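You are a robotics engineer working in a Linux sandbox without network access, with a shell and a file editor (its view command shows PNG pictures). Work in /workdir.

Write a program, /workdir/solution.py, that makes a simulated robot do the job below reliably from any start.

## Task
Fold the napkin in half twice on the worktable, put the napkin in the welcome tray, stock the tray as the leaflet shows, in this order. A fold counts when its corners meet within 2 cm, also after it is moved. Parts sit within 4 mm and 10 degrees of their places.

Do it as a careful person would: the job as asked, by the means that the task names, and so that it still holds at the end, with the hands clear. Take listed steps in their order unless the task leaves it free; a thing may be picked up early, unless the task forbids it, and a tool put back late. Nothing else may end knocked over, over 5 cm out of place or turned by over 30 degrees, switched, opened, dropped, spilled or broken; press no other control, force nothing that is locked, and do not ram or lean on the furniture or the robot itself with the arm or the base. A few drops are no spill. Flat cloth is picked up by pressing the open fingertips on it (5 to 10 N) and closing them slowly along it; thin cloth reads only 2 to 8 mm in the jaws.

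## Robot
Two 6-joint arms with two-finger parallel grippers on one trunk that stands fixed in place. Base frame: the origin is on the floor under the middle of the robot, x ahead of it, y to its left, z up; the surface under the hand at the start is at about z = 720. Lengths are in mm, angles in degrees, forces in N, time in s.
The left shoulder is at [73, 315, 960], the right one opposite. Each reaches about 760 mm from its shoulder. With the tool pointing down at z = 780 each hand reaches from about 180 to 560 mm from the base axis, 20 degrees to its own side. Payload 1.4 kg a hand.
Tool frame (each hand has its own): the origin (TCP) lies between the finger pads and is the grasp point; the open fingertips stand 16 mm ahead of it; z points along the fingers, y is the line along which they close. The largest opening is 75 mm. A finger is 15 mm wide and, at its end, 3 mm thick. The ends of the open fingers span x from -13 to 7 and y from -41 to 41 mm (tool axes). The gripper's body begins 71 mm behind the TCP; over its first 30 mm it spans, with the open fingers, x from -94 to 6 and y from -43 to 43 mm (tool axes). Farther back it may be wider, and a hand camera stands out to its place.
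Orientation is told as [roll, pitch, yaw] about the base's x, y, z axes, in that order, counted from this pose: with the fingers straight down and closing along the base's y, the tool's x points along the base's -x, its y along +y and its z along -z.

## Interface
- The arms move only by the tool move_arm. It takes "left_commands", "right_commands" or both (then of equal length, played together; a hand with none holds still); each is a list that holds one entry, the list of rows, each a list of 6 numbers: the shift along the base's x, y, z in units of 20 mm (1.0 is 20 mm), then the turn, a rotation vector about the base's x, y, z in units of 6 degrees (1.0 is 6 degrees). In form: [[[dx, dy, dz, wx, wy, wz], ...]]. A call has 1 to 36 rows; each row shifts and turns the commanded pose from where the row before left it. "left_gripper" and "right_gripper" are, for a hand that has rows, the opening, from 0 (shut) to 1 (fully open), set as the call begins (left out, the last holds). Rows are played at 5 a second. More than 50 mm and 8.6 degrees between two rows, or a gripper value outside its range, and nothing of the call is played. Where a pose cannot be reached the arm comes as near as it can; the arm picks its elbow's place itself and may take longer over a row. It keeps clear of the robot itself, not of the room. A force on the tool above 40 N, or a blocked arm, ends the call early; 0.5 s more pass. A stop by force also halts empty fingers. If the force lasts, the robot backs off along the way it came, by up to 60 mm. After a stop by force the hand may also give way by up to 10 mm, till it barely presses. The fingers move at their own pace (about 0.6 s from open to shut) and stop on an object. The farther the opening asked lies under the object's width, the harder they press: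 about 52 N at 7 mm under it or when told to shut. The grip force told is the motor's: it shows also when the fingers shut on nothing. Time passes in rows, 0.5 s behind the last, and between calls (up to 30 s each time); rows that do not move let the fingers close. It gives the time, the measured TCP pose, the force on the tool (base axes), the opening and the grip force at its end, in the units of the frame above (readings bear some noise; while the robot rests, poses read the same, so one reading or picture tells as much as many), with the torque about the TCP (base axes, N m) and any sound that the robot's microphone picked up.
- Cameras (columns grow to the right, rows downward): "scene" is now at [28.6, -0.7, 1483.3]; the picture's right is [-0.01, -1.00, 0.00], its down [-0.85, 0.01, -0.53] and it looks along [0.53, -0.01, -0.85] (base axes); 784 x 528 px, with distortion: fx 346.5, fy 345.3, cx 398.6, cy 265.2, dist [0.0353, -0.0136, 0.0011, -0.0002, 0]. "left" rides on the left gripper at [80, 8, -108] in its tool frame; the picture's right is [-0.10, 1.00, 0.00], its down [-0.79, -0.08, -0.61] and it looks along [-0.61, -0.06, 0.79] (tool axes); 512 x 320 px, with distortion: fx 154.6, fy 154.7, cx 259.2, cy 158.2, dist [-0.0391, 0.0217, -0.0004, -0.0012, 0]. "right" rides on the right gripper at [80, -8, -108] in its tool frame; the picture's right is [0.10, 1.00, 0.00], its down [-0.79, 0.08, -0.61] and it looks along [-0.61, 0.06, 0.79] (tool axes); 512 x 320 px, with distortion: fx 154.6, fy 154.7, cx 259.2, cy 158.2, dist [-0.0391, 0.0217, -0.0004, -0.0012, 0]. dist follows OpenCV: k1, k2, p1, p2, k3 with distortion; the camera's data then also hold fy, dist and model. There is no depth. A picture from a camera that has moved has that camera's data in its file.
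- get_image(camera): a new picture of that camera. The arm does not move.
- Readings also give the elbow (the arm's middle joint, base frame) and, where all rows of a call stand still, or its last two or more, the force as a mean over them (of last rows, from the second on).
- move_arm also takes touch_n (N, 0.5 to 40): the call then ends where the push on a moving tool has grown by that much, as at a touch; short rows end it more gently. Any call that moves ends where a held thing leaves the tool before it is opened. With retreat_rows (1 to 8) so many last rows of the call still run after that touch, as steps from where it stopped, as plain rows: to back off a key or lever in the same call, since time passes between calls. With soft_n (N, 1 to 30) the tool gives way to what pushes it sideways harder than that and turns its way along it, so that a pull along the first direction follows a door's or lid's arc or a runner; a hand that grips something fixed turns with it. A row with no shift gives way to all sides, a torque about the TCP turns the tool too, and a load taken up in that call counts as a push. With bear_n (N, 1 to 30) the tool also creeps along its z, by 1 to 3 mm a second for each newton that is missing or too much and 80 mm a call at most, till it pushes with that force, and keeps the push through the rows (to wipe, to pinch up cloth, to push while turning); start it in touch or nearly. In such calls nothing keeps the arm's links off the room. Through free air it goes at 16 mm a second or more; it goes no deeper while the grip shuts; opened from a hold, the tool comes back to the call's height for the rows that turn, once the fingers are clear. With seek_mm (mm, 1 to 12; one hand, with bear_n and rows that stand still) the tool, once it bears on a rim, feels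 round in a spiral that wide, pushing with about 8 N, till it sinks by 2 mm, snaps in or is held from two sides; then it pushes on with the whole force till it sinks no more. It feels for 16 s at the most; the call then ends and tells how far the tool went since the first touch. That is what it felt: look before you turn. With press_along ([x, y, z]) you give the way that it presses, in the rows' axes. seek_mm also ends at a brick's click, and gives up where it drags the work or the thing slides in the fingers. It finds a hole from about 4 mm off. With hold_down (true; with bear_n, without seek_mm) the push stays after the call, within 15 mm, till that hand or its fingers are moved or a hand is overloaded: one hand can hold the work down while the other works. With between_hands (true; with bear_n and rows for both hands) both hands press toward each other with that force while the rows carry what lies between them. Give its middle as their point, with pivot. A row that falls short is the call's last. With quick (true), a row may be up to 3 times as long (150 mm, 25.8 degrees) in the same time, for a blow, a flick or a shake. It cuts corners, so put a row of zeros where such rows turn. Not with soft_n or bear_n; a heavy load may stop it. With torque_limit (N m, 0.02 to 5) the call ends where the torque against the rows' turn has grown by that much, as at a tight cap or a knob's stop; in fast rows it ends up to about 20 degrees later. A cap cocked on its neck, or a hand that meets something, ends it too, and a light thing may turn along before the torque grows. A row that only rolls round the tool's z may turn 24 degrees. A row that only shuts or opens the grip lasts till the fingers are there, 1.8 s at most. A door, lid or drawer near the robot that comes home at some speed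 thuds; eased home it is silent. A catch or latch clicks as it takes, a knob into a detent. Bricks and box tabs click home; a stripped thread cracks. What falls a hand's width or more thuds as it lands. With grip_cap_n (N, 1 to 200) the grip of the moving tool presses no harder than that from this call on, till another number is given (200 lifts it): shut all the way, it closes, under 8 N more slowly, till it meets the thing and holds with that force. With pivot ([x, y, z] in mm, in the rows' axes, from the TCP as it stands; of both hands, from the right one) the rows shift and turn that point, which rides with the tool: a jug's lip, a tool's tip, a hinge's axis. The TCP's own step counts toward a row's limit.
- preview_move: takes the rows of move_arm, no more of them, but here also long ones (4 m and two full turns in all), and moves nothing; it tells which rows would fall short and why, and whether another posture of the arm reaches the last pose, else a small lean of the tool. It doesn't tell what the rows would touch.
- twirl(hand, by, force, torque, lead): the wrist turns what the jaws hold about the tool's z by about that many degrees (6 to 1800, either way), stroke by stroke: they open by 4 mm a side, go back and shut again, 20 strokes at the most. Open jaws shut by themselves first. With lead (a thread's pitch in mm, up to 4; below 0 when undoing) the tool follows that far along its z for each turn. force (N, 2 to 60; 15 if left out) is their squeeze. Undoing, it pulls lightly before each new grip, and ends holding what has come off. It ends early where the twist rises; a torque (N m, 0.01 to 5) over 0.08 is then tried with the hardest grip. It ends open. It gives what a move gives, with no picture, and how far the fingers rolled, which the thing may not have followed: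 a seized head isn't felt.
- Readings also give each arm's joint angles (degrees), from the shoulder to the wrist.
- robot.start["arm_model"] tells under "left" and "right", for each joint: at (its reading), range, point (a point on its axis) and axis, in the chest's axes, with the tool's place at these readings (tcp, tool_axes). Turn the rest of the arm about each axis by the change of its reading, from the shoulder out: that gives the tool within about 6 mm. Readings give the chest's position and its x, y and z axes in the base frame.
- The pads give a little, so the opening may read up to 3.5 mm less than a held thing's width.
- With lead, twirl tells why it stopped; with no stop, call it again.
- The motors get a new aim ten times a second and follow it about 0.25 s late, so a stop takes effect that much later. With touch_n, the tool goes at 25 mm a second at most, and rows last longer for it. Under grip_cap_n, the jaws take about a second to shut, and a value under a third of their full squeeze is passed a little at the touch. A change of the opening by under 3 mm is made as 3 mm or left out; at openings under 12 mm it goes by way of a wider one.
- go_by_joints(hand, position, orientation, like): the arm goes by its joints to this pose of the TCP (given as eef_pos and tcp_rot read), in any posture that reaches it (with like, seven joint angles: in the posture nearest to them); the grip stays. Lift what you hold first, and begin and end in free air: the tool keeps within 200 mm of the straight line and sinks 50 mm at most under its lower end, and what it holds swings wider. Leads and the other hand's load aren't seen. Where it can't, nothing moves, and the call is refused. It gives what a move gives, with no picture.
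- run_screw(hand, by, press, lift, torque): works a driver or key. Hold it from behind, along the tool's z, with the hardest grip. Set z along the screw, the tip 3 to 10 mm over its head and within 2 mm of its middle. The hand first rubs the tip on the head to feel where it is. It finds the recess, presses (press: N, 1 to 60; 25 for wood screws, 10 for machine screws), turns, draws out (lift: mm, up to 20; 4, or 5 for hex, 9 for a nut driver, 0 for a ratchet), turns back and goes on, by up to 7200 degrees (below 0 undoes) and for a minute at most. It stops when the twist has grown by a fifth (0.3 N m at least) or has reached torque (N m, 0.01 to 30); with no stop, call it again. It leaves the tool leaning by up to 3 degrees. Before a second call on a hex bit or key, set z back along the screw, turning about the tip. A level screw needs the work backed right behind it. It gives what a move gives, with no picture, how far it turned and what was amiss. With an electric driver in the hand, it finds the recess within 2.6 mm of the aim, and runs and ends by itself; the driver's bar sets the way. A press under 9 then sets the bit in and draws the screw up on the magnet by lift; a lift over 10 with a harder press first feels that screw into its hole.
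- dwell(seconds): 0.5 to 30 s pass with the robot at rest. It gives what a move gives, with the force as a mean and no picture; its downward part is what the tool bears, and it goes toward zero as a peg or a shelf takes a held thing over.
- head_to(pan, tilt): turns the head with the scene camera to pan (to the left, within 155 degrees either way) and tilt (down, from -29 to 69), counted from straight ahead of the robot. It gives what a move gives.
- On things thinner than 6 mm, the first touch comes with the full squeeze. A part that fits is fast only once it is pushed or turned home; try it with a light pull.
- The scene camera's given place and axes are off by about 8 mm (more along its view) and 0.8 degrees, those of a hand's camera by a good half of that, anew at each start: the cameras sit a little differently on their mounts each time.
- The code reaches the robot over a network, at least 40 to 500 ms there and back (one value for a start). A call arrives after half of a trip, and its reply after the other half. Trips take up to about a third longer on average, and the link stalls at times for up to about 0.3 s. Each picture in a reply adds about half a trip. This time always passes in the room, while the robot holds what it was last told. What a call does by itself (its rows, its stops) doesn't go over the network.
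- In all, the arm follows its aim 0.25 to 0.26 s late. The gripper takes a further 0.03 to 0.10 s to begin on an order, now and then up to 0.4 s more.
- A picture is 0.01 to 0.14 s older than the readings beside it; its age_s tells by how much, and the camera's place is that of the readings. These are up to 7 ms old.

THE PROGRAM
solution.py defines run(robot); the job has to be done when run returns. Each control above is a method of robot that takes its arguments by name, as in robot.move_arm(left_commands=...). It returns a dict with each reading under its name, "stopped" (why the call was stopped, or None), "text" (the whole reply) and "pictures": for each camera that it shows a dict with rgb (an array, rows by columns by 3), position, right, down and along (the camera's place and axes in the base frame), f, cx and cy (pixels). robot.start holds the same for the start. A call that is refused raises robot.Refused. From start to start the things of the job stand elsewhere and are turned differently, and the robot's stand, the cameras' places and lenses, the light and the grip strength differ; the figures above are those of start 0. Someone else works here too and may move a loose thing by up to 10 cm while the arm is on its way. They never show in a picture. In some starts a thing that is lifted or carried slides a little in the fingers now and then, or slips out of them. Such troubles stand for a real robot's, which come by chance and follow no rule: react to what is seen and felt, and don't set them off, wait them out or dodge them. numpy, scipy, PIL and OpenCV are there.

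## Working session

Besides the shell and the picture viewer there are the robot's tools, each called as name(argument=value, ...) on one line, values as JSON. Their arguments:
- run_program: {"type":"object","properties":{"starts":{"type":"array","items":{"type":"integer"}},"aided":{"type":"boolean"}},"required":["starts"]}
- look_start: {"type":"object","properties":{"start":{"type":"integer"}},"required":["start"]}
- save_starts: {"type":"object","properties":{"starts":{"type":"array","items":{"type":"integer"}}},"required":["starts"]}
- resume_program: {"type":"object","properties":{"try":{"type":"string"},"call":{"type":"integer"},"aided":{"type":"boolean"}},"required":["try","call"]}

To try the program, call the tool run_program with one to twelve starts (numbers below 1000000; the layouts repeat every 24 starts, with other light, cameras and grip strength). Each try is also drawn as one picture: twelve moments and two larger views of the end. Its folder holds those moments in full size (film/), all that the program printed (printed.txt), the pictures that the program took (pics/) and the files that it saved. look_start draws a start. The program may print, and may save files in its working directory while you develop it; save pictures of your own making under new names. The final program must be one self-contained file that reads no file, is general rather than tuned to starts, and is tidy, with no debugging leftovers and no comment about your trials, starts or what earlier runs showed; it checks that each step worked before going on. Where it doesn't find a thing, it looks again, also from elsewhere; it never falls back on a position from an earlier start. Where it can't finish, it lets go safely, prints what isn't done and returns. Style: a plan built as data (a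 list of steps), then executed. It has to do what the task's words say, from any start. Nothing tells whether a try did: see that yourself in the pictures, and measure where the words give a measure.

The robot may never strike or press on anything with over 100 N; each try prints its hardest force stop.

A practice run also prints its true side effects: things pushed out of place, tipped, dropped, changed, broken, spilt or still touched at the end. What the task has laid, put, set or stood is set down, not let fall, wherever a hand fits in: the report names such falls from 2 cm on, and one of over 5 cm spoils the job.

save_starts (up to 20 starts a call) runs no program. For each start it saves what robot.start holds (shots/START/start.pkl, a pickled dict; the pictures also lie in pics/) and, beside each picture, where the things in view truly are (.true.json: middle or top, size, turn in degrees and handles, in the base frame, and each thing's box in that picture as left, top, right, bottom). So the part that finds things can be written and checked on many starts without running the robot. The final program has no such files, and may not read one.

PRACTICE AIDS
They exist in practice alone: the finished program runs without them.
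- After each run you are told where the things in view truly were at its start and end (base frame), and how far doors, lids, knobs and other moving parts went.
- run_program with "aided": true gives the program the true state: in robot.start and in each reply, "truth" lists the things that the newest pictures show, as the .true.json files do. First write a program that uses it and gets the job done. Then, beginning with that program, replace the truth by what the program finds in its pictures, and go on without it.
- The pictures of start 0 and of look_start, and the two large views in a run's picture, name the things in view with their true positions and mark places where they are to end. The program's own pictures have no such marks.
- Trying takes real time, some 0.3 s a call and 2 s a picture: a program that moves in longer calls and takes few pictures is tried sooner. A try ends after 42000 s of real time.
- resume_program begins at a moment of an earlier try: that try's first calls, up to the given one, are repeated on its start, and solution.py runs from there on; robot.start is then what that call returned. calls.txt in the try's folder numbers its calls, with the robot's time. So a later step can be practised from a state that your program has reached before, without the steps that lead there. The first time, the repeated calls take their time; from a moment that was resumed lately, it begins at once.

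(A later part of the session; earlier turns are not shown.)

```bash
cd /workdir/dev; cat src/l_parts.py
```

```text
# ---------------------------------------------------------------- handling the parts

# Points of the pads that may meet a part, the best first.
PADS = np.array([[-1.0, 0, 0], [1, 0, 8], [4, 0, 11]])
LEANS = [*range(-65, 66, 5), *range(-150, -79, 10), *range(80, 151, 10)]
ANY_SPIN = range(0, 360, 10)
POCKET_DEPTH = RACK_Z - BED_Z


@dataclass(eq=False)
class Hold:
    """How a part sits in the fingers: the pose of its foot in the tool's frame, and the point of the pads that meets it."""
    kind: Kind
    foot: tuple
    pad: np.ndarray
    width: float
    cost: float

    def tool_at(self, pose, spin=0):
        R = pose[1] @ turn(math.radians(spin) * Z) @ self.foot[1].T
        return pose[0] - R @ self.foot[0], R

    def part_at(self, pose):
        return Part(self.kind, (pose[0] + pose[1] @ self.foot[0], pose[1] @ self.foot[1]))

    def tilt_cost(self, pose):
        return min((np.degrees(np.arccos(clamp(-self.tool_at(pose, spin)[1][2, 2]))) / 40) ** 2 for spin in range(0, 360, 90))

    def spheres(self, pose):
        """Spheres round the part for a pose of the tool."""
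        radius, (p, R) = max(self.kind.widest, self.width / 2, 16), self.part_at(pose).pose
        heights = np.linspace(radius / 2, self.kind.height - radius / 2, int(self.kind.height / radius) + 1)
        return p + heights[:, None] * R[:, 2], np.full(len(heights), 1.12 * radius)

    def closed_at(self, meant, pose):
        """The hold that comes of shutting the fingers at `pose` instead of the pose that was meant."""
        S = turn(turn_of(pose[1].T @ meant[1]) * Y)
        return replace(self, foot=(S @ self.foot[0] + (meant[0] - pose[0]) @ pose[1] * [1, 0, 1], S @ self.foot[1]))

    def is_like(self, other):
        return self.kind is other.kind and self.width == other.width and angle_between(self.foot[1], other.foot[1]) < 25

    def seen(self, pose, view, hidden_by):
        """The hold as a picture shows it, for the part may have slid between the pads."""
        middle, part, fits = pose[0] + pose[1] @ self.pad, self.part_at(pose), []
        lever = (middle - part.pose[0]) @ part.pose[1]
        spread = np.array([2.5, 1.5, 2.5, 1.5, 3, 1.5] if self.width < 12 else [2.5, 1.5, 2.5, 3, 3, 3])
        for slid, swung in [(slid, 0) for slid in (0, -7, 7, -14, 14)] + [(0, swung) for swung in (-14, 14, -28, 28, -42, 42)]:
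            R = turn(math.radians(swung) * pose[1][:, 1]) @ part.pose[1]
            edges = self.kind.edges((view.p - middle) @ R + lever) - [lever, 0 * Z]
            (p, R), fit = fit_edges(view, edges, (middle + slid * R[:, 2], R), spread, pose[1], (5, 4, 3, 2, 1.5, 1.5), hidden_by)
            fit *= min((1 - sample(hidden_by.astype(np.float32), view.project(p + edges[:, 0] @ R.T)).mean()) / 0.42, 1)
            fits.append((fit - abs(slid) / 70 - 0.12 * (swung != 0), (pose[1].T @ (p - R @ lever - pose[0]), pose[1].T @ R)))
            if fits[0][0] > 0.62:
                break
        fit, foot = max(fits, key=lambda f: f[0])
        HOOK('inhand', self, foot, fit, view, pose, hidden_by)
        return replace(self, foot=foot) if fit > 0.35 else self


@functools.cache
def holds(kind):
    return [Hold(kind, (pad - height * R[2], R.T), pad, width, 0.5 * min(i, 1) + 0.5 * k)
            for (i, (height, width, yaw)), (k, pad) in itertools.product(enumerate(kind.grips), enumerate(PADS))
            for R in ([tool(0, 0, -90), tool(0, 0, 90)] if yaw is None else [tool(yaw, lean) for lean in LEANS])]


def above(pose, by):
    """A tool's pose drawn back upward, along the pads."""
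    return shifted(pose, by * unit(Z - pose[1][2, 1] * pose[1][:, 1]))


def spins_of(kind):
    """The turns about its axis that leave a part as it is."""
    return (0, 180) if kind.slab else ANY_SPIN


def sits_in(part, seat):
    """Whether a sighting shows a part upright in its pocket and, if it is not round, along the rack."""
    off, R = part.pose[0] - seat[0], seat[1].T @ part.pose[1]
    askew = part.kind.slab and abs(wrap(bearing(R[:, 0]), 180)) > 7.5
    return part.fit > 0.45 and norm(flat(off)) < 6 and abs(off[2]) < 4.2 and R[2, 2] > 0.985 and not askew


@dataclass
class Reach:
    """A hand at a part, with the opening that it has room for."""
    pose: tuple
    opening: float
    cost: float


@dataclass
class Goal:
    """A pose for a part, the turns about its axis that will do as well, and its pocket if it is in one."""
    pose: tuple
    spins: range
    cost: float = 0.0
    pocket: int = None


@dataclass
class Move:
    arm: Arm
    hold: Hold
    pick: Reach
    goal: Goal
    cost: float


class PartWork(Worker):
    """Taking parts, standing them up, handing them over by way of the table and setting them into their pockets."""

    failed_holds = ()
    move = None
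    margin = 6.0

    def reach(self, arm, hold, pose, spins, solids, spares=(24, 14, 8), margin=6.0):
        """The best way for a hand to come down with a hold at a part's pose, or None. `margin` is kept from joint ends and things."""
        choices, best, margin = [], None, min(margin, self.margin)
        for spin in spins:
            p, R = hold.tool_at(pose, spin)
            if abs(R[2, 1]) < 0.52 and R[2, 2] < -0.4 and arm.chain.solve((p, R), -6) is not None:
                q = arm.joints((p, R), margin)
                if q is not None:
                    tilt = np.degrees(np.arccos(clamp(-R[2, 2])))
                    sight = np.linspace(p + 25 * Z + R @ arm.camera.p, pose[0] + 45 * Z, 7), np.zeros(7)
                    blind = max(26 - clearance(sight, solids), 0) / 14
                    choices.append(((tilt / 40) ** 2 + (R[2, 1] / 0.25) ** 2 + (q[5] / 1.7) ** 4 + (q[4] / 2 - 0.785) ** 2 + blind ** 2, q, (p, R)))
        for cost, q, at in sorted(choices, key=lambda choice: choice[0]):
            if best and cost > best.cost:
                break
            for k, spare in enumerate(spares) if arm.joints(above(at, 50), margin / 2) is not None else ():
                room = self.room_above(arm, q, at, hold.width + spare, solids)
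                total = cost + 0.5 * k + (max(16 - room, 0) / 7) ** 2
                if room > margin - 1 and (not best or total < best.cost):
                    best = Reach(at, hold.width + spare, total)
                if room > 16:
                    break
        return best

    @staticmethod
    def room_above(arm, q, pose, opening, solids):
        """How much room a hand has on its way down to a pose. The fingers need less than the rest."""
        (middles, radii), n = arm.shape(q, opening), 2 * len(FINGER)
        over_table = middles[:, 2] - radii - TABLE_Z
        room = min(over_table[n:].min() - 3, 4 + 3 * over_table[:n].min())
        radii = np.r_[radii[:n] - 3, radii[n:]]
        way = np.vstack([middles + above(pose, by)[0] - pose[0] for by in (0, 20, 50)])
        return room if room < 0 else min(room, clearance((way, np.tile(radii, 3)), solids))

    def reach_goal(self, arm, hold, goal, solids, margin=6.0):
        return self.reach(arm, hold, goal.pose, goal.spins, solids, (16, 8), margin)

    def hold_cost(self, hold):
        return hold.cost + 1.5 * sum(map(hold.is_like, self.failed_holds))

    def plan(self, arms, part, goals, useful=lambda pose: True):
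        """A cheap move that takes a part to one of the goals, where its pose is `useful`; None if there is none."""
        solids, moves = self.solids(part), []
        for arm in arms if goals else ():
            wanted = len(moves) + 3
            for hold in sorted(holds(part.kind), key=lambda hold: self.hold_cost(hold) + hold.tilt_cost(part.pose) + hold.tilt_cost(goals[0].pose)):
                pick = hold.tilt_cost(goals[0].pose) < 3 and self.reach(arm, hold, part.pose, spins_of(part.kind), solids)
                for goal in goals if pick else ():
                    put = self.reach_goal(arm, hold, goal, solids)
                    if put and useful(hold.part_at(put.pose).pose):
                        loose_turn = 2.0 * (goal.pocket is not None and part.kind is BELL and hold.width > 12)
                        fixed = replace(goal, pose=hold.part_at(put.pose).pose, spins=spins_of(part.kind) if goal.spins is ANY_SPIN else goal.spins)
                        moves.append(Move(arm, hold, pick, fixed, self.hold_cost(hold) + pick.cost + put.cost + goal.cost + loose_turn))
                        break
                if len(moves) >= wanted:
                    break
        return min(moves, key=lambda move: move.cost, default=None)

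    def spots(self, wish, part=None, count=10, apart=45):
        """Free spots of the table with their costs, roomy ones near a wished point first."""
        points = self.table.points[25:190:8, 40:-40:8].reshape(-1, 3) + 15 * Z
        room = np.min([solid.distance(points - 10 * Z) for solid in self.things(part) + [self.tray.hull] + self.kept_free], axis=0)
        if self.cloth:
            outline = self.cloth.outline[:, :2].astype(np.float32)
            room = np.minimum(room, [-cv2.pointPolygonTest(outline, tuple(p[:2]), True) for p in points])
        costs = np.linalg.norm(points[:, :2] - wish[:2], axis=1) / 150 + (np.maximum(90 - room, 0) / 35) ** 2 + 1e3 * (room < 38)
        found = []
        for i in np.argsort(costs):
            if len(found) < count and costs[i] < 1e3 and all(norm(flat(points[i] - other)) > apart for _, other in found):
                found.append((costs[i], at_height(points[i], TABLE_Z)))
        return found

    @property
    def middle(self):
        """The place on the table that both hands reach best."""
        return np.array([self.table.low[0] + 105, 0, TABLE_Z])

    def standing_goals(self, wish, part=None, **options):
        return [Goal((spot, np.eye(3)), ANY_SPIN, cost) for cost, spot in self.spots(wish, part, **options)]

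    def lying_goals(self, kind, wish, part=None):
        return [Goal((p[0], R), spins_of(kind), cost) for cost, spot in self.spots(wish, part, 3, 70) for yaw in range(0, 360, 30)
                for p, R in [resting(kind, kind.rests[0], self.floor)(spot[None], yaw)]]

    def next_move(self, part, pocket):
        """The move that brings a part nearest to its pocket."""
        kind, solids = part.kind, self.solids(part)
        seat = Goal(Tray.seat(self.tray.rack, pocket), spins_of(kind), pocket=pocket)
        fitting = (hold for hold in sorted(holds(kind), key=lambda hold: hold.cost + 2 * hold.tilt_cost(seat.pose))
                   if self.reach_goal(self.right, hold, seat, solids))
        onward = list(itertools.islice(fitting, 12))
        if not onward:
            raise Trouble(f'the pocket for the {kind.name} is out of reach')

        def goes_on(pose):
            return any(self.reach(self.right, hold, pose, spins_of(kind), solids) for hold in onward)

        def stands_up(pose):
            return self.plan(self.arms, replace(part, pose=pose), standing[:3])

        def moves():
            direct = None if part.lying else self.plan([self.right], part, [seat])
            if direct and (direct.pick.cost < 1.2 or norm(flat(part.middle - self.middle)) < 110):
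                yield direct
            yield self.plan(self.arms, part, standing, goes_on) or direct
            yield self.plan(self.arms, part, self.standing_goals(self.middle + 150 * Y, part, count=16, apart=80) * part.lying)
            yield self.plan(self.arms, part, self.lying_goals(kind, self.middle + [40, 60, 0], part) * part.lying, stands_up)

        standing, found = self.standing_goals(self.middle, part), []
        for move in filter(None, moves()):
            found.append((self.hold_cost(move.hold) + move.pick.cost + 3 * len(found), move))
            if min(cost for cost, _ in found) < 3 * len(found) + 2:
                break
        return min(found, key=lambda choice: choice[0], default=(0, None))[1]

    def way_aside(self, part, wish):
        """A move that takes a part to a free spot near a point."""
        return (self.plan(self.arms, part, self.standing_goals(wish, part))
                or self.plan(self.arms, part, self.lying_goals(part.kind, wish, part) * part.lying))

    @staticmethod
    def tipped(kind, seat):
        """Poses of a part that leans on the rim of a pocket."""
        return [(seat[0] + kind.profile[1][1] * math.sin(math.radians(tilt)) * Z - 0.2 * tilt * way, turn(math.radians(tilt) * np.cross(Z, way)) @ seat[1])
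                for tilt in (15, 35, 55) for way in map(heading, range(0, 360, 30))]

    def sighting(self, view, hand, part, guesses=(), itself=None):
        """A part near where it is expected in a hand's picture."""
        others = np.any([hand & False] + [other.pixels(view) for other in self.parts if other is not itself
                                          and norm(other.middle - part.middle) < 120], axis=0)
        votes = Votes(view, self.table, 45, hand | others & ~part.pixels(view), grow(silhouette(view, self.board.solids()), 2))
        return close_sighting(votes, part, guesses, self.floor, hand)

    def sight(self, arm, part):
        """Looks at a loose part from above and corrects what is known of it."""
        view, seats = self.look(arm), [Tray.seat(self.tray.rack, pocket) for pocket in range(len(POCKETS)) if pocket not in self.seated]
        guesses = [pose for seat in seats if norm(flat(seat[0] - part.middle)) < 30 for pose in [seat] + self.tipped(part.kind, seat)]
        seen = self.sighting(view, arm.own_pixels(), part, guesses, part)
        HOOK('sight', part, seen, view)
        if seen.score * seen.fit < 200 and (seen.fit < 0.45 or seen.score < 60):
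            raise Trouble(f'the {part.kind.name} is not where it was seen')
        part.pose = seen.pose
        if seen.pose[1][2, 2] > 0.993:
            part.pose = seen.middle - seen.kind.height / 2 * Z, turn(np.radians(bearing(seen.pose[1][:, 0])) * Z)
        elif seen.lying:
            foot, R = resting(part.kind, seen.rest, self.floor)(np.array([seen.pose[0], 2 * seen.middle - seen.pose[0]]), 0)
            part.pose = shifted(seen.pose, max(foot[:, 2].min() + R[2, 2] * part.kind.height / 2 - seen.middle[2], 0) * Z)

    def pick(self, part, planner):
        """Takes a part for the present move, or for a new one from the planner if it lies differently. Returns the arm and the goal."""
        for _ in range(4):
            move, arm, hovered = self.move, self.move.arm, self.move.pick.pose
            self.travel({arm: self.raised(arm, above(hovered, 50), 15), **self.parking(self.other(arm))}, dict.fromkeys(self.arms, FULL_OPENING))
            self.sight(arm, part)
            near = [spin for spin in spins_of(part.kind) if angle_between(move.hold.tool_at(part.pose, spin)[1], hovered[1]) < 25]
            pick = self.reach(arm, move.hold, part.pose, near, self.solids(part), margin=4)
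            if pick and norm(pick.pose[0] - hovered[0]) < 30:
                break
            self.move = first([planner()], f'no hand can take the {part.kind.name}')
        else:
            raise Trouble(f'the {part.kind.name} is seen differently each time')
< truncated lines 279-282 >
... pick, move)
        if norm(arm.pose[0] - pick.pose[0]) > 9:
            raise Trouble(f'the hand does not get to the {part.kind.name}')
        hold = move.hold.closed_at(pick.pose, arm.pose)
        self.body.grip({arm: 0}, rows=8, grip_cap_n=part.kind.squeeze)
        arm.hold = hold
        self.check_hold(arm)
        self.loose.remove(part)
        return arm, move.goal

    @staticmethod
    def check_hold(arm):
        hold = arm.hold
        if not (max(hold.width - 5.5, 1.5) < arm.opening < hold.width + 4 and arm.squeeze > 2):
            arm.hold = None
            raise Trouble(f'the {hold.kind.name} is not in the fingers')

    def low_way(self, arm, goal):
        """A joint track that takes a held part to a pose, no higher than it must go to clear the things."""
        hold, solids = arm.hold, self.solids()

        def spheres(q):
            return tuple(map(np.concatenate, zip(arm.shape(q, hold.width), hold.spheres(arm.to_true(arm.chain.pose(q))))))

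        def at_level(q, level, least=-1e3):
            for _ in range(2):
                middles, radii = spheres(q)
                p, R = arm.to_true(arm.chain.pose(q))
                try:
                    q = arm.joints(self.leaned(arm, nib_of((p, R)) + max(level - (middles[:, 2] - radii).min(), least) * Z, R, 3.0), 1)
                except Trouble:
                    break
            return q

        end = first([arm.joints(goal, 1)], f'the {arm.name} hand cannot reach {goal[0].round()}')
        for level in TABLE_Z + np.array([8, 25, 42, 60, 80, 110, 150, 200]):
            a, b = at_level(arm.q, level, 0), at_level(end, level, 0)
            over = [a] + [at_level(q, level) for q in np.linspace(a, b, int(np.abs(b - a).max() / 0.12) + 3)[1:-1]] + [b]
            if all(clearance(spheres(q), solids) > 7 for q in over):
                break
        HOOK('level', level - TABLE_Z)
        rise, fall = (self.joints_between(arm, *ends) for ends in ((arm.q, a), (b, end)))
        return arm.along_joints(*rise, *over, *fall, end)

    @staticmethod
    def joints_between(arm, a, b):
        between = (arm.chain.solve(blend(arm.chain.pose(a), arm.chain.pose(b), t), 1) for t in (0.25, 0.5, 0.75))
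        return [q for q in between if q is not None]

    def in_front_of(self, point, arm, view):
        """The pixels of a hand's picture that the hand covers, or parts that are nearer than a point."""
        nearer = [part.pixels(view) for part in self.parts if norm(part.middle - view.p) < norm(point - view.p) and norm(part.middle - point) > 20]
        return np.any(nearer + [arm.own_pixels()], axis=0)

    def see_hold(self, arm, view):
        arm.hold = arm.hold.seen(arm.pose, view, self.in_front_of(arm.pose[0], arm, view))

    def bring_over(self, arm, goal, height):
        """Carries the held part to above a goal, and looks how it sits in the fingers there. Returns the picture and the part's pose to be."""
        for _ in range(3):
            put = first([self.reach_goal(arm, arm.hold, goal, self.solids(), 1.0)], f'the {arm.hold.kind.name} cannot be set down as it is held')
            pose = arm.hold.part_at(put.pose).pose
            self.body.follow({arm: self.low_way(arm, shifted(put.pose, height * Z))}, pace=24, rest=2)
            self.check_hold(arm)
            view = self.look(arm)
            self.see_hold(arm, view)
            again = self.reach(arm, arm.hold, pose, [0], self.solids(), (16, 8), 1.0)
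            if again and angle_between(again.pose[1], put.pose[1]) < 10:
                return view, pose, again.opening
        raise Trouble(f'the {arm.hold.kind.name} keeps turning in the fingers')

    def release(self, arm, opening):
        arm.hold = None
        self.body.grip({arm: opening}, rows=4)
        self.body.move({arm: [self.raised(arm, arm.pose, 25), self.raised(arm, arm.pose, 65)]}, pace=12)

    def set_down(self, arm, goal):
        _, pose, opening = self.bring_over(arm, goal, 22)
        self.body.move({arm: [shifted(arm.hold.tool_at(pose), 4 * Z)]}, pace=6)
        self.body.bear_down(arm, 2.0, 6)
        HOOK('set', arm, pose)
        part = arm.hold.part_at(arm.pose)
        self.loose.append(replace(part, pose=(at_height(part.pose[0], pose[0][2]), pose[1])))
        self.release(arm, opening)

    def rack_in(self, arm, view, rack, part, shifts=(0,)):
        """The rack's pose near a guess in a hand's picture, in which a part hides some of it."""
        behind = [arm.own_pixels(), part.pixels(view)] + [Part(kind, Tray.seat(rack, k)).pixels(view) for k, kind in self.seated.items()]
        rack, fit = self.tray.rack_seen(view, rack, grow(np.any(behind, axis=0), 1), shifts)
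        HOOK('rack', rack, fit, view, behind)
        if fit < 0.4 - 0.08 * len(self.failed_holds):
            raise Trouble('the tray is not where it was seen')
        return rack

    def aim(self, arm, goal, guess):
        """Brings the held part over its pocket; without a guess at the rack from close by, first above the parts beside it.

        Returns the rack's pose, the tool's pose that seats the part, and the opening to let go with.
        """
        rack, spin = guess or self.tray.rack, bearing(goal.pose[1][:, 0]) - self.tray.yaw
        beside = any(norm(Tray.seat(rack, pocket)[0] - goal.pose[0]) < 62 for pocket in self.seated)
        for height in [48] * (beside and not guess) + [POCKET_DEPTH + 20] * 3:
            seat = Tray.seat(rack, goal.pocket)
            view, pose, opening = self.bring_over(arm, replace(goal, pose=(seat[0], seat[1] @ turn(np.radians(spin) * Z))), height)
            part, turned = arm.hold.part_at(arm.pose), bearing((seat[1].T @ pose[1])[:, 0])
            rack = self.rack_in(arm, view, rack, part, (0, -10, 10))
            at = arm.hold.tool_at(Tray.seat(rack, goal.pocket), turned)
            HOOK('off', part.middle - Tray.seat(rack, goal.pocket)[0], arm)
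            if height < 40 and norm(flat(at[0] - arm.pose[0])) < 9:
                break
        return rack, at, opening

    def lower(self, arm, at):
        """Lets the held part down into a pocket. Tells whether the hand got deep enough."""
        over = shifted(at, (POCKET_DEPTH + 4) * Z)
        for _ in range(2):
            self.body.move({arm: [over]}, pace=6)
            self.body.settle({arm: over}, within=0.6, rounds=4, upright=0.3, degrees=2.0)
            HOOK('over', arm, at)
            self.body.move({arm: [shifted(at, (POCKET_DEPTH - 4) * Z)]}, pace=4, loaded=True)
            miss = norm(flat(arm.pose[0] - at[0]))
            HOOK('rim', arm, at)
            self.body.bear_down(arm, 2.0, 4)
            HOOK('down', arm, at)
            self.check_hold(arm)
            if arm.pose[0][2] < at[0][2] + 6:
                return True
            if miss < 1.0:
                break
        return False

    def in_pocket(self, arm, kind, rack, pocket, shifts=(0,)):
        """The part at a pocket as a hand's picture shows it, and whether it sits there as it should."""
        view = self.glance(arm)
        part = Part(kind, Tray.seat(self.rack_in(arm, view, rack, Part(kind, Tray.seat(rack, pocket)), shifts), pocket))
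        seat, hidden_by = part.pose, self.in_front_of(part.middle, arm, view)
        seen = part.fitted(view, np.array([1.5, 1.5, 2, 2, 2, 6]), reaches=(4, 3, 2, 1.5, 1.5), hidden_by=hidden_by)
        if not sits_in(seen, seat):
            seen = self.sighting(view, arm.own_pixels(), part, self.tipped(kind, seat))
        HOOK('inpocket', seen, seat, view, pocket)
        return seen, sits_in(seen, seat)

    def is_in_pocket(self, kind, pocket):
        """Goes and looks from close by whether a part sits in a pocket; where it does not seem to, from a second place."""
        arm, seat, doubts = self.right, Tray.seat(self.tray.rack, pocket)[0], 0
        way = unit(flat(seat) - arm.chain.base)
        for back, up, yaw in ((15, 55, 0), (35, 45, 25), (50, 35, -20), (70, 45, 0), (95, 45, 10)):
            with contextlib.suppress(Trouble):
                pose = self.leaned(arm, seat + (kind.height + up) * Z - back * way, tool(bearing(way) + yaw), room=12, opening=50)
                self.travel({arm: pose}, {arm: 50})
                self.look(arm)
                if self.in_pocket(arm, kind, self.tray.rack, pocket, (0, -10, 10))[1]:
                    return True
                doubts += 1
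            if doubts == 2:
                break
        return False

    def insert(self, arm, goal):
        """Sets the held part into its pocket, guided by pictures that show both."""
        kind, pocket, rack = arm.hold.kind, goal.pocket, None
        for nudge in (0, 0, 2, -2, 0, 3.5, -3.5):
            rack, at, opening = self.aim(arm, goal, rack)
            at = shifted(at, (kind.seems_farther + nudge) * unit(flat(-at[1] @ arm.camera.p)))
            if self.lower(arm, at) and self.stays_upright(arm):
                break
            self.body.move({arm: [shifted(at, (POCKET_DEPTH + 12) * Z)]}, pace=6)
        else:
            raise Trouble(f'the {kind.name} does not go into its pocket')
        self.release(arm, opening)
        seen, sits = self.in_pocket(arm, kind, rack, pocket)
        if not sits:
            self.loose.append(seen)
            raise Trouble(f'the {kind.name} does not sit in its pocket')
        self.count_seated(kind, pocket)

    def stays_upright(self, arm):
        """Whether the held part has kept its place in the fingers, as it does unless it is pushed on the pocket's rim."""
        before = arm.hold
        self.see_hold(arm, self.glance(arm))
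        HOOK('kept', before, arm.hold)
        return angle_between(before.foot[1], arm.hold.foot[1]) < 9 and norm(before.foot[0] - arm.hold.foot[0]) < 6.5

    def count_seated(self, kind, pocket):
        HOOK('seated', kind, pocket)
        self.wanted.remove(kind)
        self.seated[pocket] = kind

    def rid_of(self, arm):
        """Empties a hand after a mishap."""
        try:
            if arm.hold:
                self.check_hold(arm)
                self.body.move({arm: [self.raised(arm, arm.pose, 15)]}, pace=8)
                goals = self.standing_goals(self.middle) + self.lying_goals(arm.hold.kind, self.middle)
                self.set_down(arm, first((goal for goal in goals if self.reach_goal(arm, arm.hold, goal, self.solids())), 'no place'))
        except Trouble:
            if arm.hold:
                lowest = (arm.hold.spheres(arm.pose)[0][:, 2].min() - arm.hold.kind.widest / 2 - TABLE_Z)
                self.body.play({arm: arm.along_line(shifted(arm.pose, -lowest * Z))}, pace=6, touch_n=8)
        if nib_of(arm.pose)[2] < TRAVEL_Z - 40:
            self.release(arm, min(arm.opening + 16, FULL_OPENING))

    def make(self, part, planner):
        """Makes the move that a planner gives for a part. Tells whether there was one."""
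        self.move = planner()
        if not self.move:
            return False
        try:
            arm, goal = self.pick(part, planner)
            (self.set_down if goal.pocket is None else self.insert)(arm, goal)
            self.failed_holds = ()
        except Trouble:
            self.failed_holds += (self.move.hold,)
            for arm in self.arms:
                self.rid_of(arm)
            raise
        return True

    def make_room(self, place, but=None):
        """Takes the part that is nearest to a place, of those that can be taken, out of the way."""
        wishes = [np.array([self.table.low[0] + x, y, TABLE_Z]) for x, y in ((130, 440), (110, 0), (110, 250))]
        wish = next(wish for wish in wishes if norm(wish - place) > 220)
        for part in sorted(self.loose, key=lambda part: norm(part.middle - place) + 3 * max(130 - norm(part.middle - wish), 0))[:4]:
            if part is not but and norm(part.middle - place) < 200 and self.make(part, functools.partial(self.way_aside, part, wish)):
                return
        raise Trouble('nothing can be taken out of the way')

    def stock(self, kind, pocket):
        """Brings a part of a kind into its pocket."""
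        complaint, self.kept_free = Trouble(f'the {kind.name} does not get into its pocket'), []
        for attempt in range(16):
            self.margin = (6.0, 4.0, 2.5, 2.5)[attempt // 4]
            try:
                self.observe()
                part = min((part for part in self.loose if part.kind is kind), default=None,
                           key=lambda part: norm(part.middle - self.middle) - 1e3 * (self.tray.hull.distance(part.pose[0]) < 0))
                first([part], f'the {kind.name} is not seen')
                if norm(flat(part.middle - Tray.seat(self.tray.rack, pocket)[0])) < 12 and self.is_in_pocket(kind, pocket):
                    self.loose.remove(part)
                    self.count_seated(kind, pocket)
                elif not self.make(part, functools.partial(self.next_move, part, pocket)):
                    self.make_room(part.middle, part)
            except Trouble as trouble:
                complaint = trouble
                HOOK('trouble', trouble)
            if pocket in self.seated:
                return
        raise complaint

    def stock_all(self, *items):
        """Brings parts into a row of pockets; the far end first where the row points away from the arm."""
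        start, end = (norm(Tray.seat(self.tray.rack, pocket)[0] - self.right.chain.base) for _, pocket in (items[0], items[-1]))
        for kind, pocket in items[::-1] if end > start + 20 * len(items) else items:
            if pocket not in self.seated:
                self.stock(kind, pocket)

    def doubtful_pockets(self):
        """The pockets whose parts the head does not see well, or whose parts may have been turned."""
        self.observe()
        view = self.overview()
        votes, spread = Votes(view, self.table, 22), np.array([2, 2, 0.1, 0.1, 0.1, 3])
        seen = {pocket: Part(kind, Tray.seat(self.tray.rack, pocket)).fitted(view, spread, reaches=(1.5, 1.5)).scored(votes)
                for pocket, kind in self.seated.items()}
        for pocket, part in seen.items():
            HOOK('final', part, pocket)
        return [pocket for pocket, part in seen.items() if part.kind.slab or part.fit < 0.5 or part.score < 280]

    def check_stock(self):
        """Looks whether all parts still sit in their pockets, and sets those in again that do not."""
        for last in (False, False, True):
            amiss = [pocket for pocket in self.doubtful_pockets() if not self.is_in_pocket(self.seated[pocket], pocket)]
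            if not amiss:
                return
            if last:
                raise Trouble(f'the {self.seated[amiss[0]].name} does not seem to sit in its pocket')
            for pocket in amiss:
                self.wanted.append(self.seated.pop(pocket))
                self.loose.append(Part(self.wanted[-1], Tray.seat(self.tray.rack, pocket)))
                self.stock(self.wanted[-1], pocket)
```

```bash
cd /workdir/dev; cat src/z_job.py; grep -n "0\.2" src/f_things.py; cat p_lab20.py
```

```text
# ---------------------------------------------------------------- the job


@dataclass
class Step:
    """A step of the job. `shape` tells whether the napkin looks as it should after it; if not, the napkin is begun anew."""
    text: str
    work: callable
    arguments: tuple = ()
    shape: callable = None


class Job(NapkinWork):
    """Carries out a plan."""

    def napkin_step(self, step, before):
        """Tells whether a step on the napkin worked. It is tried again while the napkin keeps the shape from the step before."""
        for _ in range(3):
            grips = self.grips
            try:
                step.work(self)
            except Trouble as trouble:
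                HOOK('trouble', trouble)
                self.grips = grips
                self.see_cloth()
            else:
                self.see_cloth()
                HOOK('did', step, step.shape(self))
                if step.shape(self):
                    return True
            if not (before.shape and before.shape(self)):
                break
        return False

    def carry_out(self, plan):
        """Does the steps in their order. `done` counts those that hold."""
        self.done = 0
        while self.done < len(plan):
            step = plan[self.done]
            if step.shape is None:
                step.work(self, *step.arguments)
            elif not self.napkin_step(step, plan[self.done - 1]):
                self.done = next(k for k, other in enumerate(plan) if other.shape)
                if self.haste >= 1:
                    raise Trouble('the corners of the napkin do not come together')
                continue
            self.done += 1

    def withdraw(self):
        """Lets go of what the hands hold, tidies up and takes the hands away."""
        for action in (*(functools.partial(self.rid_of, arm) for arm in self.arms), self.return_tray, self.park):
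                action()


# The leaflet's steps, with the pocket of each part.
LEAFLET = {'the flask': [(FLASK, 0)],
           'the jars': [(CRANBERRY, 1), (APRICOT, 2), (HONEY, 3)],
           'the heart and the bell': [(HEART, 6), (BELL, 5)],
           'the cups': [(CUP, 4), (CUP, 7)]}
PLAN = [Step('find the things on the table', Job.survey, [kind for items in LEAFLET.values() for kind, _ in items]),
        Step('make room beside the tray', Job.shift_tray),
        Step('spread the napkin', Job.spread, shape=Job.lies_open),
        Step('fold the napkin in half', Job.fold_once, shape=Job.is_strip),
        Step('turn the napkin', Job.swivel, shape=Job.is_strip),
        Step('fold the napkin in half again', Job.fold_again, shape=Job.is_packet),
        Step('put the napkin in the tray', Job.put_in_tray, shape=Job.lies_in_tray),
        *(Step(f'set {name} in the tray', Job.stock_all, items) for name, items in LEAFLET.items()),
        Step('check the parts in the tray', Job.check_stock),
        Step('leave the tray where it stood', Job.return_tray)]


def run(robot):
    job = Job(robot)
    try:
        job.carry_out(PLAN)
    except Exception as trouble:
        HOOK('trouble', trouble)
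        job.withdraw()
        print(f'Stopped: {trouble}. Not done:', '; '.join(step.text for step in PLAN[job.done:]))
    else:
        print('The napkin is folded twice and lies in the stocked tray.')


HOOK=lambda *a: None
275:               * (1 - 0.2 * (part.pose[1][2, 2] < -0.7)))
import sys; sys.path.insert(0,'/workdir/dev')
from hl import *
import hs
LIMIT=float(os.environ.get('LABLIMIT',2000))
class Late(BaseException): pass
_s=Worker.observe
def see(s):
    if time.time()-STATE['t0']>STATE.get('limit',LIMIT): raise Late
    return _s(s)
Worker.observe=see
@guarded
def run(robot):
    w=Job(robot); part_hooks(w,nap_hooks(w))
    def did(f):
        store(w,f"{f.__name__}_{STATE['n']}"); f(); w.see_cloth(); STATE['pics'][-1].update(what=f.__name__)
    try:
        if startno()%24 in (19,0,5,8):
            w.carry_out(PLAN[:2]+PLAN[7:]); log('RES done'); return
        for st in PLAN[:2]: st.work(w,*st.arguments)
        while True:
            try:
                STATE['limit']=LIMIT-150; store(w,f"spread_{STATE['n']}")
                w.spread(); STATE['pics'][-1].update(what='spread')
                log('RES spread',STATE['n'],round(w.slack(),1)); STATE['limit']=LIMIT+500
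                if time.time()-STATE['t0']>LIMIT-550: continue
                did(w.fold_once); log('RES strip',w.is_strip(),sorted(gaps())[:2]); dump()
                if not w.is_strip(): continue
                did(w.swivel); log('RES swivel',w.is_strip(),sorted(gaps())[:2])
                if not w.is_strip(): continue
                did(w.fold_again); g=max(gaps()); log('RES packet',w.is_packet(),g,*[m.round() for m in w.measures(NapkinWork.from_tip)])
                if w.is_packet() and time.time()-STATE['t0']<LIMIT-50:
                    did(w.put_in_tray); log('RES tray',w.lies_in_tray(),max(gaps()),*[m.round() for m in w.measures(NapkinWork.from_tip)]); dump()
            except Trouble as t: log('RES trouble',t)
    except Late: log('LATE',STATE['n'])
```

```bash
cd /workdir/dev; grep -n "rests\|def resting\|def rest\|SURE" src/*.py | head -30; sed -n 255,308p src/f_things.py; cat mp.py | head -60
```

```text
src/e_models.py:153:    and perhaps a slab (outline in x and z, thickness, colour). It can lie in the `rests`: (height of its foot, tilt, roll).
src/e_models.py:160:    rests: list
src/f_things.py:17:SURE = 500.0
src/f_things.py:210:    def rest(self):
src/f_things.py:211:        return min(self.kind.rests, key=lambda rest: abs(math.sin(math.radians(rest[2])) - abs(self.pose[1][2, 0])))
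src/f_things.py:238:def resting(kind, rest, floor):
src/f_things.py:251:    for rest, yaws in [((0, 0, 0), range(0, 180, 30) if kind.slab else [0])] + [(rest, range(0, 360, 20)) for rest in kind.rests]:
src/f_things.py:295:        if sum(part.kind is kind and part.score > SURE for part in choices) < kinds.count(kind):
src/k_hands.py:202:            if self.cloth and self.tray.hull.distance(self.cloth.middle) > 0 or all(part.score > SURE / 2 for part in self.loose):
src/l_parts.py:200:                for p, R in [resting(kind, kind.rests[0], self.floor)(spot[None], yaw)]]
    return found


def close_sighting(votes, expected, guesses, floor, hand):
    """A part near where it is expected, or like one of some guesses, in a hand's picture in which the pixels `hand` are hidden."""
    view, kind, found = votes.view, expected.kind, []
    guessed = sorted((Part(kind, pose).scored(votes) for pose in guesses), key=lambda part: -part.score)[:3]
    for part in sightings(votes, kind, expected.middle, floor, 20, 4) + [expected] + guessed:
        middle, (foot, R) = part.middle, part.pose
        tries = [part.pose]
        if abs(R[2, 2]) > 0.98 and not kind.slab and kind.height < 60:
            tries.append((2 * middle - foot, R * [1, -1, -1]))
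        if abs(R[2, 2]) < 0.35:
            tries += [resting(kind, part.rest, floor)(middle[None], bearing(R[:, 2]) + 90 + spin) for spin in (-20, 20, 160, 180, 200)]
        for p, R in tries:
            guess = Part(kind, (p.ravel(), R))
            for spread in ([4, 4, 1.0, 1, 1, 10], [2, 2, 2, 4, 4, 4]):
                guess = guess.fitted(view, np.array(spread), reaches=(4, 3, 2, 1.5), hidden_by=hand)
                found.append(guess.scored(votes))
    return max(found, key=lambda part: part.score * part.fit ** 2 * (1 - 0.5 * abs(part.pose[1][2, 2]) * math.hypot(*part.pose[1][2, :2]))
               * (1 - 0.2 * (part.pose[1][2, 2] < -0.7)))


def silhouette(view, solids):
    """The pixels that solids cover."""
    mask = np.zeros(view.rgb.shape[:2], np.uint8)
    for solid in solids:
        cv2.fillConvexPoly(mask, cv2.convexHull(np.round(view.project(solid.corners())).astype(np.int32)), 1)
    return mask > 0


def find_parts(votes, table, floor, kinds, known):
    """The best sighting for each of the kinds in a head picture, so that no two claim the same spot.

    A kind is searched for unless its `known` parts still show where they were.
    """
    points = table.points[:300, 20:-10] + [-20, 0, 26]
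    choices = [replace(part, score=part.fitted(votes.view, np.array([2, 2, 0.1, 0.1, 0.1, 3]), reaches=(1.5, 1.5)).scored(votes).score)
               for part in known]
    for kind in dict.fromkeys(kinds):
        if sum(part.kind is kind and part.score > SURE for part in choices) < kinds.count(kind):
            for peak in votes.peaks(kind.colours, points, 6 + kind.height / 6, 3 + 3 * kinds.count(kind)):
                choices += sightings(votes, kind, peak, floor, 6 * (2 + kind.height // 40), 6)
    found, wanted = [], list(kinds)
    while wanted:
        choices = [part for part in choices if part.kind in wanted]
        if not choices:
            break
        best = max(choices, key=lambda part: part.score)
        found.append(best)
        wanted.remove(best.kind)
        votes = votes.without(best.pixels(votes.view))
        choices = [part.scored(votes) if norm(part.middle - best.middle) < 130 else part for part in choices]
    return found
"""mock run of the parts job on the stored head pictures"""
import sys,time; from mock import *; from pv import layout,tl,KN
from multiprocessing import Pool
np.set_printoptions(precision=0,suppress=True)
STEPS=[(FLASK,0),(CRANBERRY,1),(APRICOT,2),(HONEY,3),(HEART,6),(BELL,5),(CUP,4),(CUP,7)]
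H={}
for h in pickle.load(open('heads.pkl','rb')): H.setdefault(h['n']%24,h)
Hold.seen=lambda s,*a:s
def made(n,cls=Job):
    hs.log=lambda *a:None; m=Mock(n); h=H[n]
    class W(cls):
        def look(s,arm): pass
        def glance(s,arm): pass
        def sight(s,arm,part): pass
        def overview(s): return h['view']
        def rack_in(s,arm,view,rack,part,shifts=0): return rack
        def in_pocket(s,*a): return None,True
        def off_border(s,*a): return 0.
        def see_hold(s,*a): pass
        def draw_tray(s,goal,spin=0.):
            m.held=RIM; so=m.solids; m.solids=lambda:[]; c=s.tray.centre
            try: cls.draw_tray(s,goal,spin)
            except Trouble as e: s.note.append('!'+str(e)); raise
            finally: m.solids=so
            s.note.append(f'shift{(s.tray.centre-c)[:2]} r{max(norm(flat(Tray.seat(s.tray.rack,k)[0])-s.right.chain.base) for k in range(8)):.0f}')
        def make(s,part,planner):
            def pl():
                t=time.time(); mv=planner(); s.note.append(f'{part.kind.name[:5]}{"~"*int(part.lying)}:'+(f'{mv.arm.name[0]}{hs.ypl(mv.pick.pose[1])[1]:.0f}>{"P" if mv.goal.pocket is not None else "S" if mv.goal.pose[1][2,2]>.7 else "L"} c{mv.cost:.0f}' if mv else 'NONE')+(f' {time.time()-t:.0f}s' if time.time()-t>2 else ''))
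                if mv: m.held=mv.hold.width; m.cur=part
                return mv
            return cls.make(s,part,pl)
    w=W(m); w.note=[]; w.wanted=[k for k,_ in STEPS]; w.head=h['view']; w.table=TableMap(h['mid']); w.table.add(w.head,w.table.known); w.find_large_things(w.head); w.table.known&=~w.covered(w.head.p)
    w.observe(); w.observe=w.park; m.w=w; m.cur=None; m.solids=lambda:w.solids(m.cur) if not m.fresh() else []
    m.fresh=lambda:False; return w,m
def one(n):
    t0=time.time(); w,m=made(n); w.shift_tray(); w.cloth=None; t1=time.time(); lev=[]
    def hook(tag,*a):
        if tag=='trouble': w.note.append('!'+str(a[0]))
        if tag=='level': lev.append(int(a[0]))
        if tag=='set': pass
    sol.HOOK=hook
    try:
        for items in LEAFLET.values(): w.stock_all(*items)
        w.note.append('look'+''.join(str(int(w.is_in_pocket(k,p))) for p,k in w.seated.items())); w.return_tray()
    except Trouble as e: w.note.append('FAIL '+str(e))
    except Exception: w.note.append(traceback.format_exc()[-400:])
    return f'{n}: cpu {t1-t0:.0f}+{time.time()-t1:.0f} fits {w.tray.fit:.2f} {w.board.fit:.2f} {w.leaflet.fit:.2f} '+' | '.join(dict.fromkeys(w.note))+f' lev {max(lev or [0])} '+m.report()
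if __name__=='__main__':
    with Pool(2) as P:
        for r in P.imap(one,[int(a) for a in sys.argv[1:]] or sorted(H)): print(r[:900],flush=True)
```

```bash
cd /workdir/dev; cat src/k_hands.py
```

```text
# ---------------------------------------------------------------- moving about

# The point of the shut fingers that touches the table.
NIB = np.array([5.0, 0.0, 13.0])
TRAVEL_Z = 880.0
ARM_GAP = 24.0
HEAD_POSES = [(0, 58), (0, 53), (-8, 60), (8, 60)]


def nib_of(pose):
    return pose[0] + pose[1] @ NIB


def by_nib(point, R):
    return point - R @ NIB, R


class Worker:
    """The robot at its table: pictures, and ways through the room."""

    def __init__(self, robot):
        self.body, self.begun = Body(robot), time.time()
        self.left, self.right = self.arms = self.body.arms
        self.head = self.table = self.tray = self.board = self.leaflet = self.cloth = None
        self.wanted, self.loose, self.seated, self.kept_free = [], [], {}, []

    @property
    def parts(self):
        return self.loose + [Part(kind, Tray.seat(self.tray.rack, pocket)) for pocket, kind in self.seated.items()]

    def things(self, but=None):
        return [solid for thing in [self.tray, self.board, self.leaflet] + self.parts if thing is not but for solid in thing.solids()]

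    def solids(self, but=None):
        return furniture(self.table) + self.things(but) if self.tray else []

    def floor(self, points):
        return np.maximum(self.board.floor(points), self.tray.floor(points))

    def covered(self, eye):
        """The cells of the map that the large things hide from a point."""
        return grow(hidden(eye, self.table, [self.tray.hull] + self.board.solids() + self.leaflet.solids()), 3)

    def other(self, arm):
        return self.right if arm is self.left else self.left

    def room(self, arm, q, opening):
        """How far an arm is from the things around it, and all of it but the fingers from the table."""
        middles, radii = arm.shape(q, opening)
        return min(clearance((middles, radii), self.solids()), (middles[:, 2] - radii)[2 * len(FINGER):].min() - TABLE_Z)

    def leaned(self, arm, point, R, margin=7.0, least=-30, room=-1e3, opening=30.0):
        """The pose with the nib at a point, leaned outward from `R` as little as reach and room allow."""
        axis = np.cross(unit(flat(point) - arm.chain.base), Z)
        for lean in sorted(range(least, 90, 5), key=abs):
            pose = by_nib(point, turn(np.radians(lean) * axis) @ R)
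            q = arm.joints(pose, margin=margin)
            if q is not None and (room < 0 or self.room(arm, q, opening) > room):
                return pose
        raise Trouble(f'the {arm.name} hand cannot reach {point.round()}')

    @staticmethod
    def gap(poses, opening):
        """How far hands at these poses are from each other."""
        shapes = [arm.shape(arm.joints(pose, margin=1), opening) for arm, pose in poses.items()]
        return gap_between(*shapes) if len(shapes) > 1 else np.inf

    def raised(self, arm, pose, by):
        for margin, room in ((5.0, 10.0), (3.0, -1e3)):
            with contextlib.suppress(Trouble):
                return self.leaned(arm, nib_of(pose) + by * Z, pose[1], margin, room=room)
        q = arm.joints(pose, -5)
        return arm.to_true(arm.chain.pose(arm.chain.nearest(arm.to_read(shifted(pose, by * Z)), arm.q if q is None else q)))

    def tracks_apart(self, tracks):
        """Whether the arms keep clear of each other when they follow these tracks together."""
        shapes = []
        for arm in self.arms:
            track = tracks.get(arm, np.array([arm.q, arm.q]))
            marks = arm.effort(track, 40)
            shapes.append([arm.shape(q, arm.opening) for q in resampled(track, marks, np.linspace(0, marks[-1], 16))])
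        gaps = [gap_between(*two) for two in zip(*shapes)]
        return min(gaps) > min(ARM_GAP + 12, gaps[0], gaps[-1]) - 4

    def way_over(self, arm, goal, aside):
        """A joint track to a pose, over everything that stands on the table, that comes in from `aside` mm to the arm's side."""
        ends = [arm.pose, goal] + [self.leaned(arm, nib_of(goal) + aside * arm.side * Y, goal[1], 3.0)] * (aside > 0)
        for extra in (0, 40, 80, 130, 180):
            start, end, *beside = [self.raised(arm, pose, max(TRAVEL_Z + extra - nib_of(pose)[2], 0)) for pose in ends]
            over = arm.along_joints(*[arm.joints(pose, margin=1) for pose in (start, *beside, end)])
            if min(clearance(arm.shape(q, FULL_OPENING), self.solids()) for q in over[min(2, len(over) - 1)::2]) > 12:
                break
        down = [arm.joints(blend(end, goal, t), margin=1) for t in (0.5, 1)]
        return arm.along_joints(*over[1:], *[q for q in down if q is not None])

    def part_hands(self):
        """Moves the hands apart, one at a time, where they block each other."""
        for arm, attempt in itertools.product(self.arms, range(3)):
            other, moves = self.other(arm), []
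            for way in map(unit, itertools.product((-1, 0, 1), (0, arm.side), (0, 1))):
                pose = shifted(arm.pose, 35 * way)
                q = arm.joints(pose)
                if q is not None and way.any() and clearance(arm.shape(q, arm.opening), self.solids()) > 3:
                    moves.append((gap_between(arm.shape(q, arm.opening), other.shape(other.q, other.opening)), q))
            for _, q in sorted(moves, key=lambda move: -move[0])[:5]:
                if not self.body.play({arm: arm.along_joints(q)}, pace=15):
                    break

    def travel(self, goals, grips=None):
        try:
            self.go_over(goals, grips)
        except Trouble:
            self.part_hands()
            self.go_over(goals, grips)

    def go_over(self, goals, grips):
        """Takes hands to poses by their joints."""
        low = [arm for arm in goals if nib_of(arm.pose)[2] < TRAVEL_Z - 15]
        if low:
            self.body.move({arm: [self.raised(arm, arm.pose, TRAVEL_Z - nib_of(arm.pose)[2])] for arm in low}, rest=0)
        for aside in (0, 80, 160):
            tracks = {arm: self.way_over(arm, goal, aside) for arm, goal in goals.items()}
            if self.tracks_apart(tracks):
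                return self.body.follow(tracks, pace=40, grips=grips)
            for a, b in itertools.permutations(goals, 2):
                if self.tracks_apart({a: tracks[a]}) and self.tracks_apart({a: tracks[a][[-1, -1]], b: tracks[b]}):
                    for arm in (a, b):
                        self.body.follow({arm: tracks[arm]}, pace=40, grips=grips)
                    return None
        self.body.move({arm: [self.leaned(arm, nib_of(arm.pose) + 120 * arm.side * Y, arm.pose[1], 3.0)] for arm in goals})
        self.body.follow({arm: self.way_over(arm, goal, 160) for arm, goal in goals.items()}, pace=40, grips=grips)

    @staticmethod
    def parking(*arms):
        """The goals that take hands out of the head's view of the table."""
        goals = {arm: (np.array([150, arm.side * 555, 1000.0]), tool(arm.side * 70, 10)) for arm in arms}
        return {arm: goal for arm, goal in goals.items() if norm(goal[0] - arm.pose[0]) > 40}

    def park(self):
        if self.parking(*self.arms):
            self.travel(self.parking(*self.arms))

    def overview(self):
        return self.body.picture('scene').placed(self.head.p, self.head.R)

    def look(self, arm):
        return self.body.look(arm, self.table, self.covered(arm.view_from(arm.pose, arm.camera).p))

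    def glance(self, arm):
        """A hand's picture as seen from where the hand is believed to be."""
        return arm.view_from(arm.pose, self.body.picture(arm.name))

    def survey(self, *kinds):
        """Maps the table, finds the things on it, and lets the arms learn where they truly are."""
        self.wanted = list(kinds)
        self.park()
        for (pan, tilt), slack in itertools.product(HEAD_POSES, (80, 50, 120)):
            try:
                self.body.call('head_to', pan=pan, tilt=tilt)
                self.head, middle = level_on_table(self.body.picture('scene'), slack)
                self.table = TableMap(middle)
                self.table.add(self.head, self.table.known)
                self.find_large_things(self.head)
                break
            except Trouble as trouble:
                complaint = trouble
        else:
            raise complaint
        self.table.known &= ~self.covered(self.head.p)
        self.observe()
        middle = self.cloth.middle if self.cloth else np.r_[self.table.low[0] + 200, 0, 0]
        for back, aside, heights, yaw in ((90, 135, [900], 25), (40, 135, [890], -10), (100, 125, [800, 840, 890], -20)):
            goals = {}
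            for arm, z in itertools.product(self.arms, heights):
                if arm not in goals or self.room(arm, arm.joints(goals[arm]), FULL_OPENING) < 25:
                    goals[arm] = self.leaned(arm, at_height(middle + [-back, arm.side * aside, 0], z), tool(-arm.side * yaw))
            self.travel(goals)
            for arm in self.arms:
                self.look(arm)

    def find_large_things(self, view):
        behind = np.any([np.zeros(view.rgb.shape[:2], bool)] + [part.pixels(view) for part in self.parts], axis=0)
        leaflet = Leaflet.find(Votes(view, self.table), self.table, self.leaflet, behind)
        votes = Votes(view, self.table, ignored=silhouette(view, leaflet.solids()))
        self.leaflet, self.board, self.tray = leaflet, Board.find(votes, self.table, self.board, behind), Tray.find(votes, self.table, self.tray, behind)

    def observe(self):
        """Parks the hands and brings what is known of the things up to date with a head picture."""
        self.park()
        view = self.overview()
        self.find_large_things(view)
        self.table.add(view, self.covered(view.p))
        self.cloth = self.cloth_in(view)
        ignored = grow(silhouette(view, self.leaflet.solids()), 1)
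        for part in self.parts[len(self.loose):]:
            ignored |= grow(part.pixels(view), 1)
        if self.cloth:
            ignored |= grow(cv2.fillPoly(np.zeros(ignored.shape, np.uint8), [np.round(view.project(self.cloth.outline)).astype(np.int32)], 1), 2)
        felt, known = grow(silhouette(view, self.board.solids()), 1), self.loose
        for mask in (ignored | silhouette(view, [self.tray.hull]), ignored):
            self.loose = find_parts(Votes(view, self.table, 22, mask, felt), self.table, self.floor, self.wanted, known)
            if self.cloth and self.tray.hull.distance(self.cloth.middle) > 0 or all(part.score > SURE / 2 for part in self.loose):
                break
        self.cloth = self.cloth_in(view)

    def cloth_in(self, view):
        ignored = grow(hidden(view.p, self.table, self.things(self.tray)), 1)
        cloth = find_cloth(view, self.table, ignored, TABLE_Z + 3)
        return find_cloth(view, self.table, ignored, BED_Z + 3) if cloth and self.tray.hull.distance(cloth.middle + Z) < 0 else cloth
```

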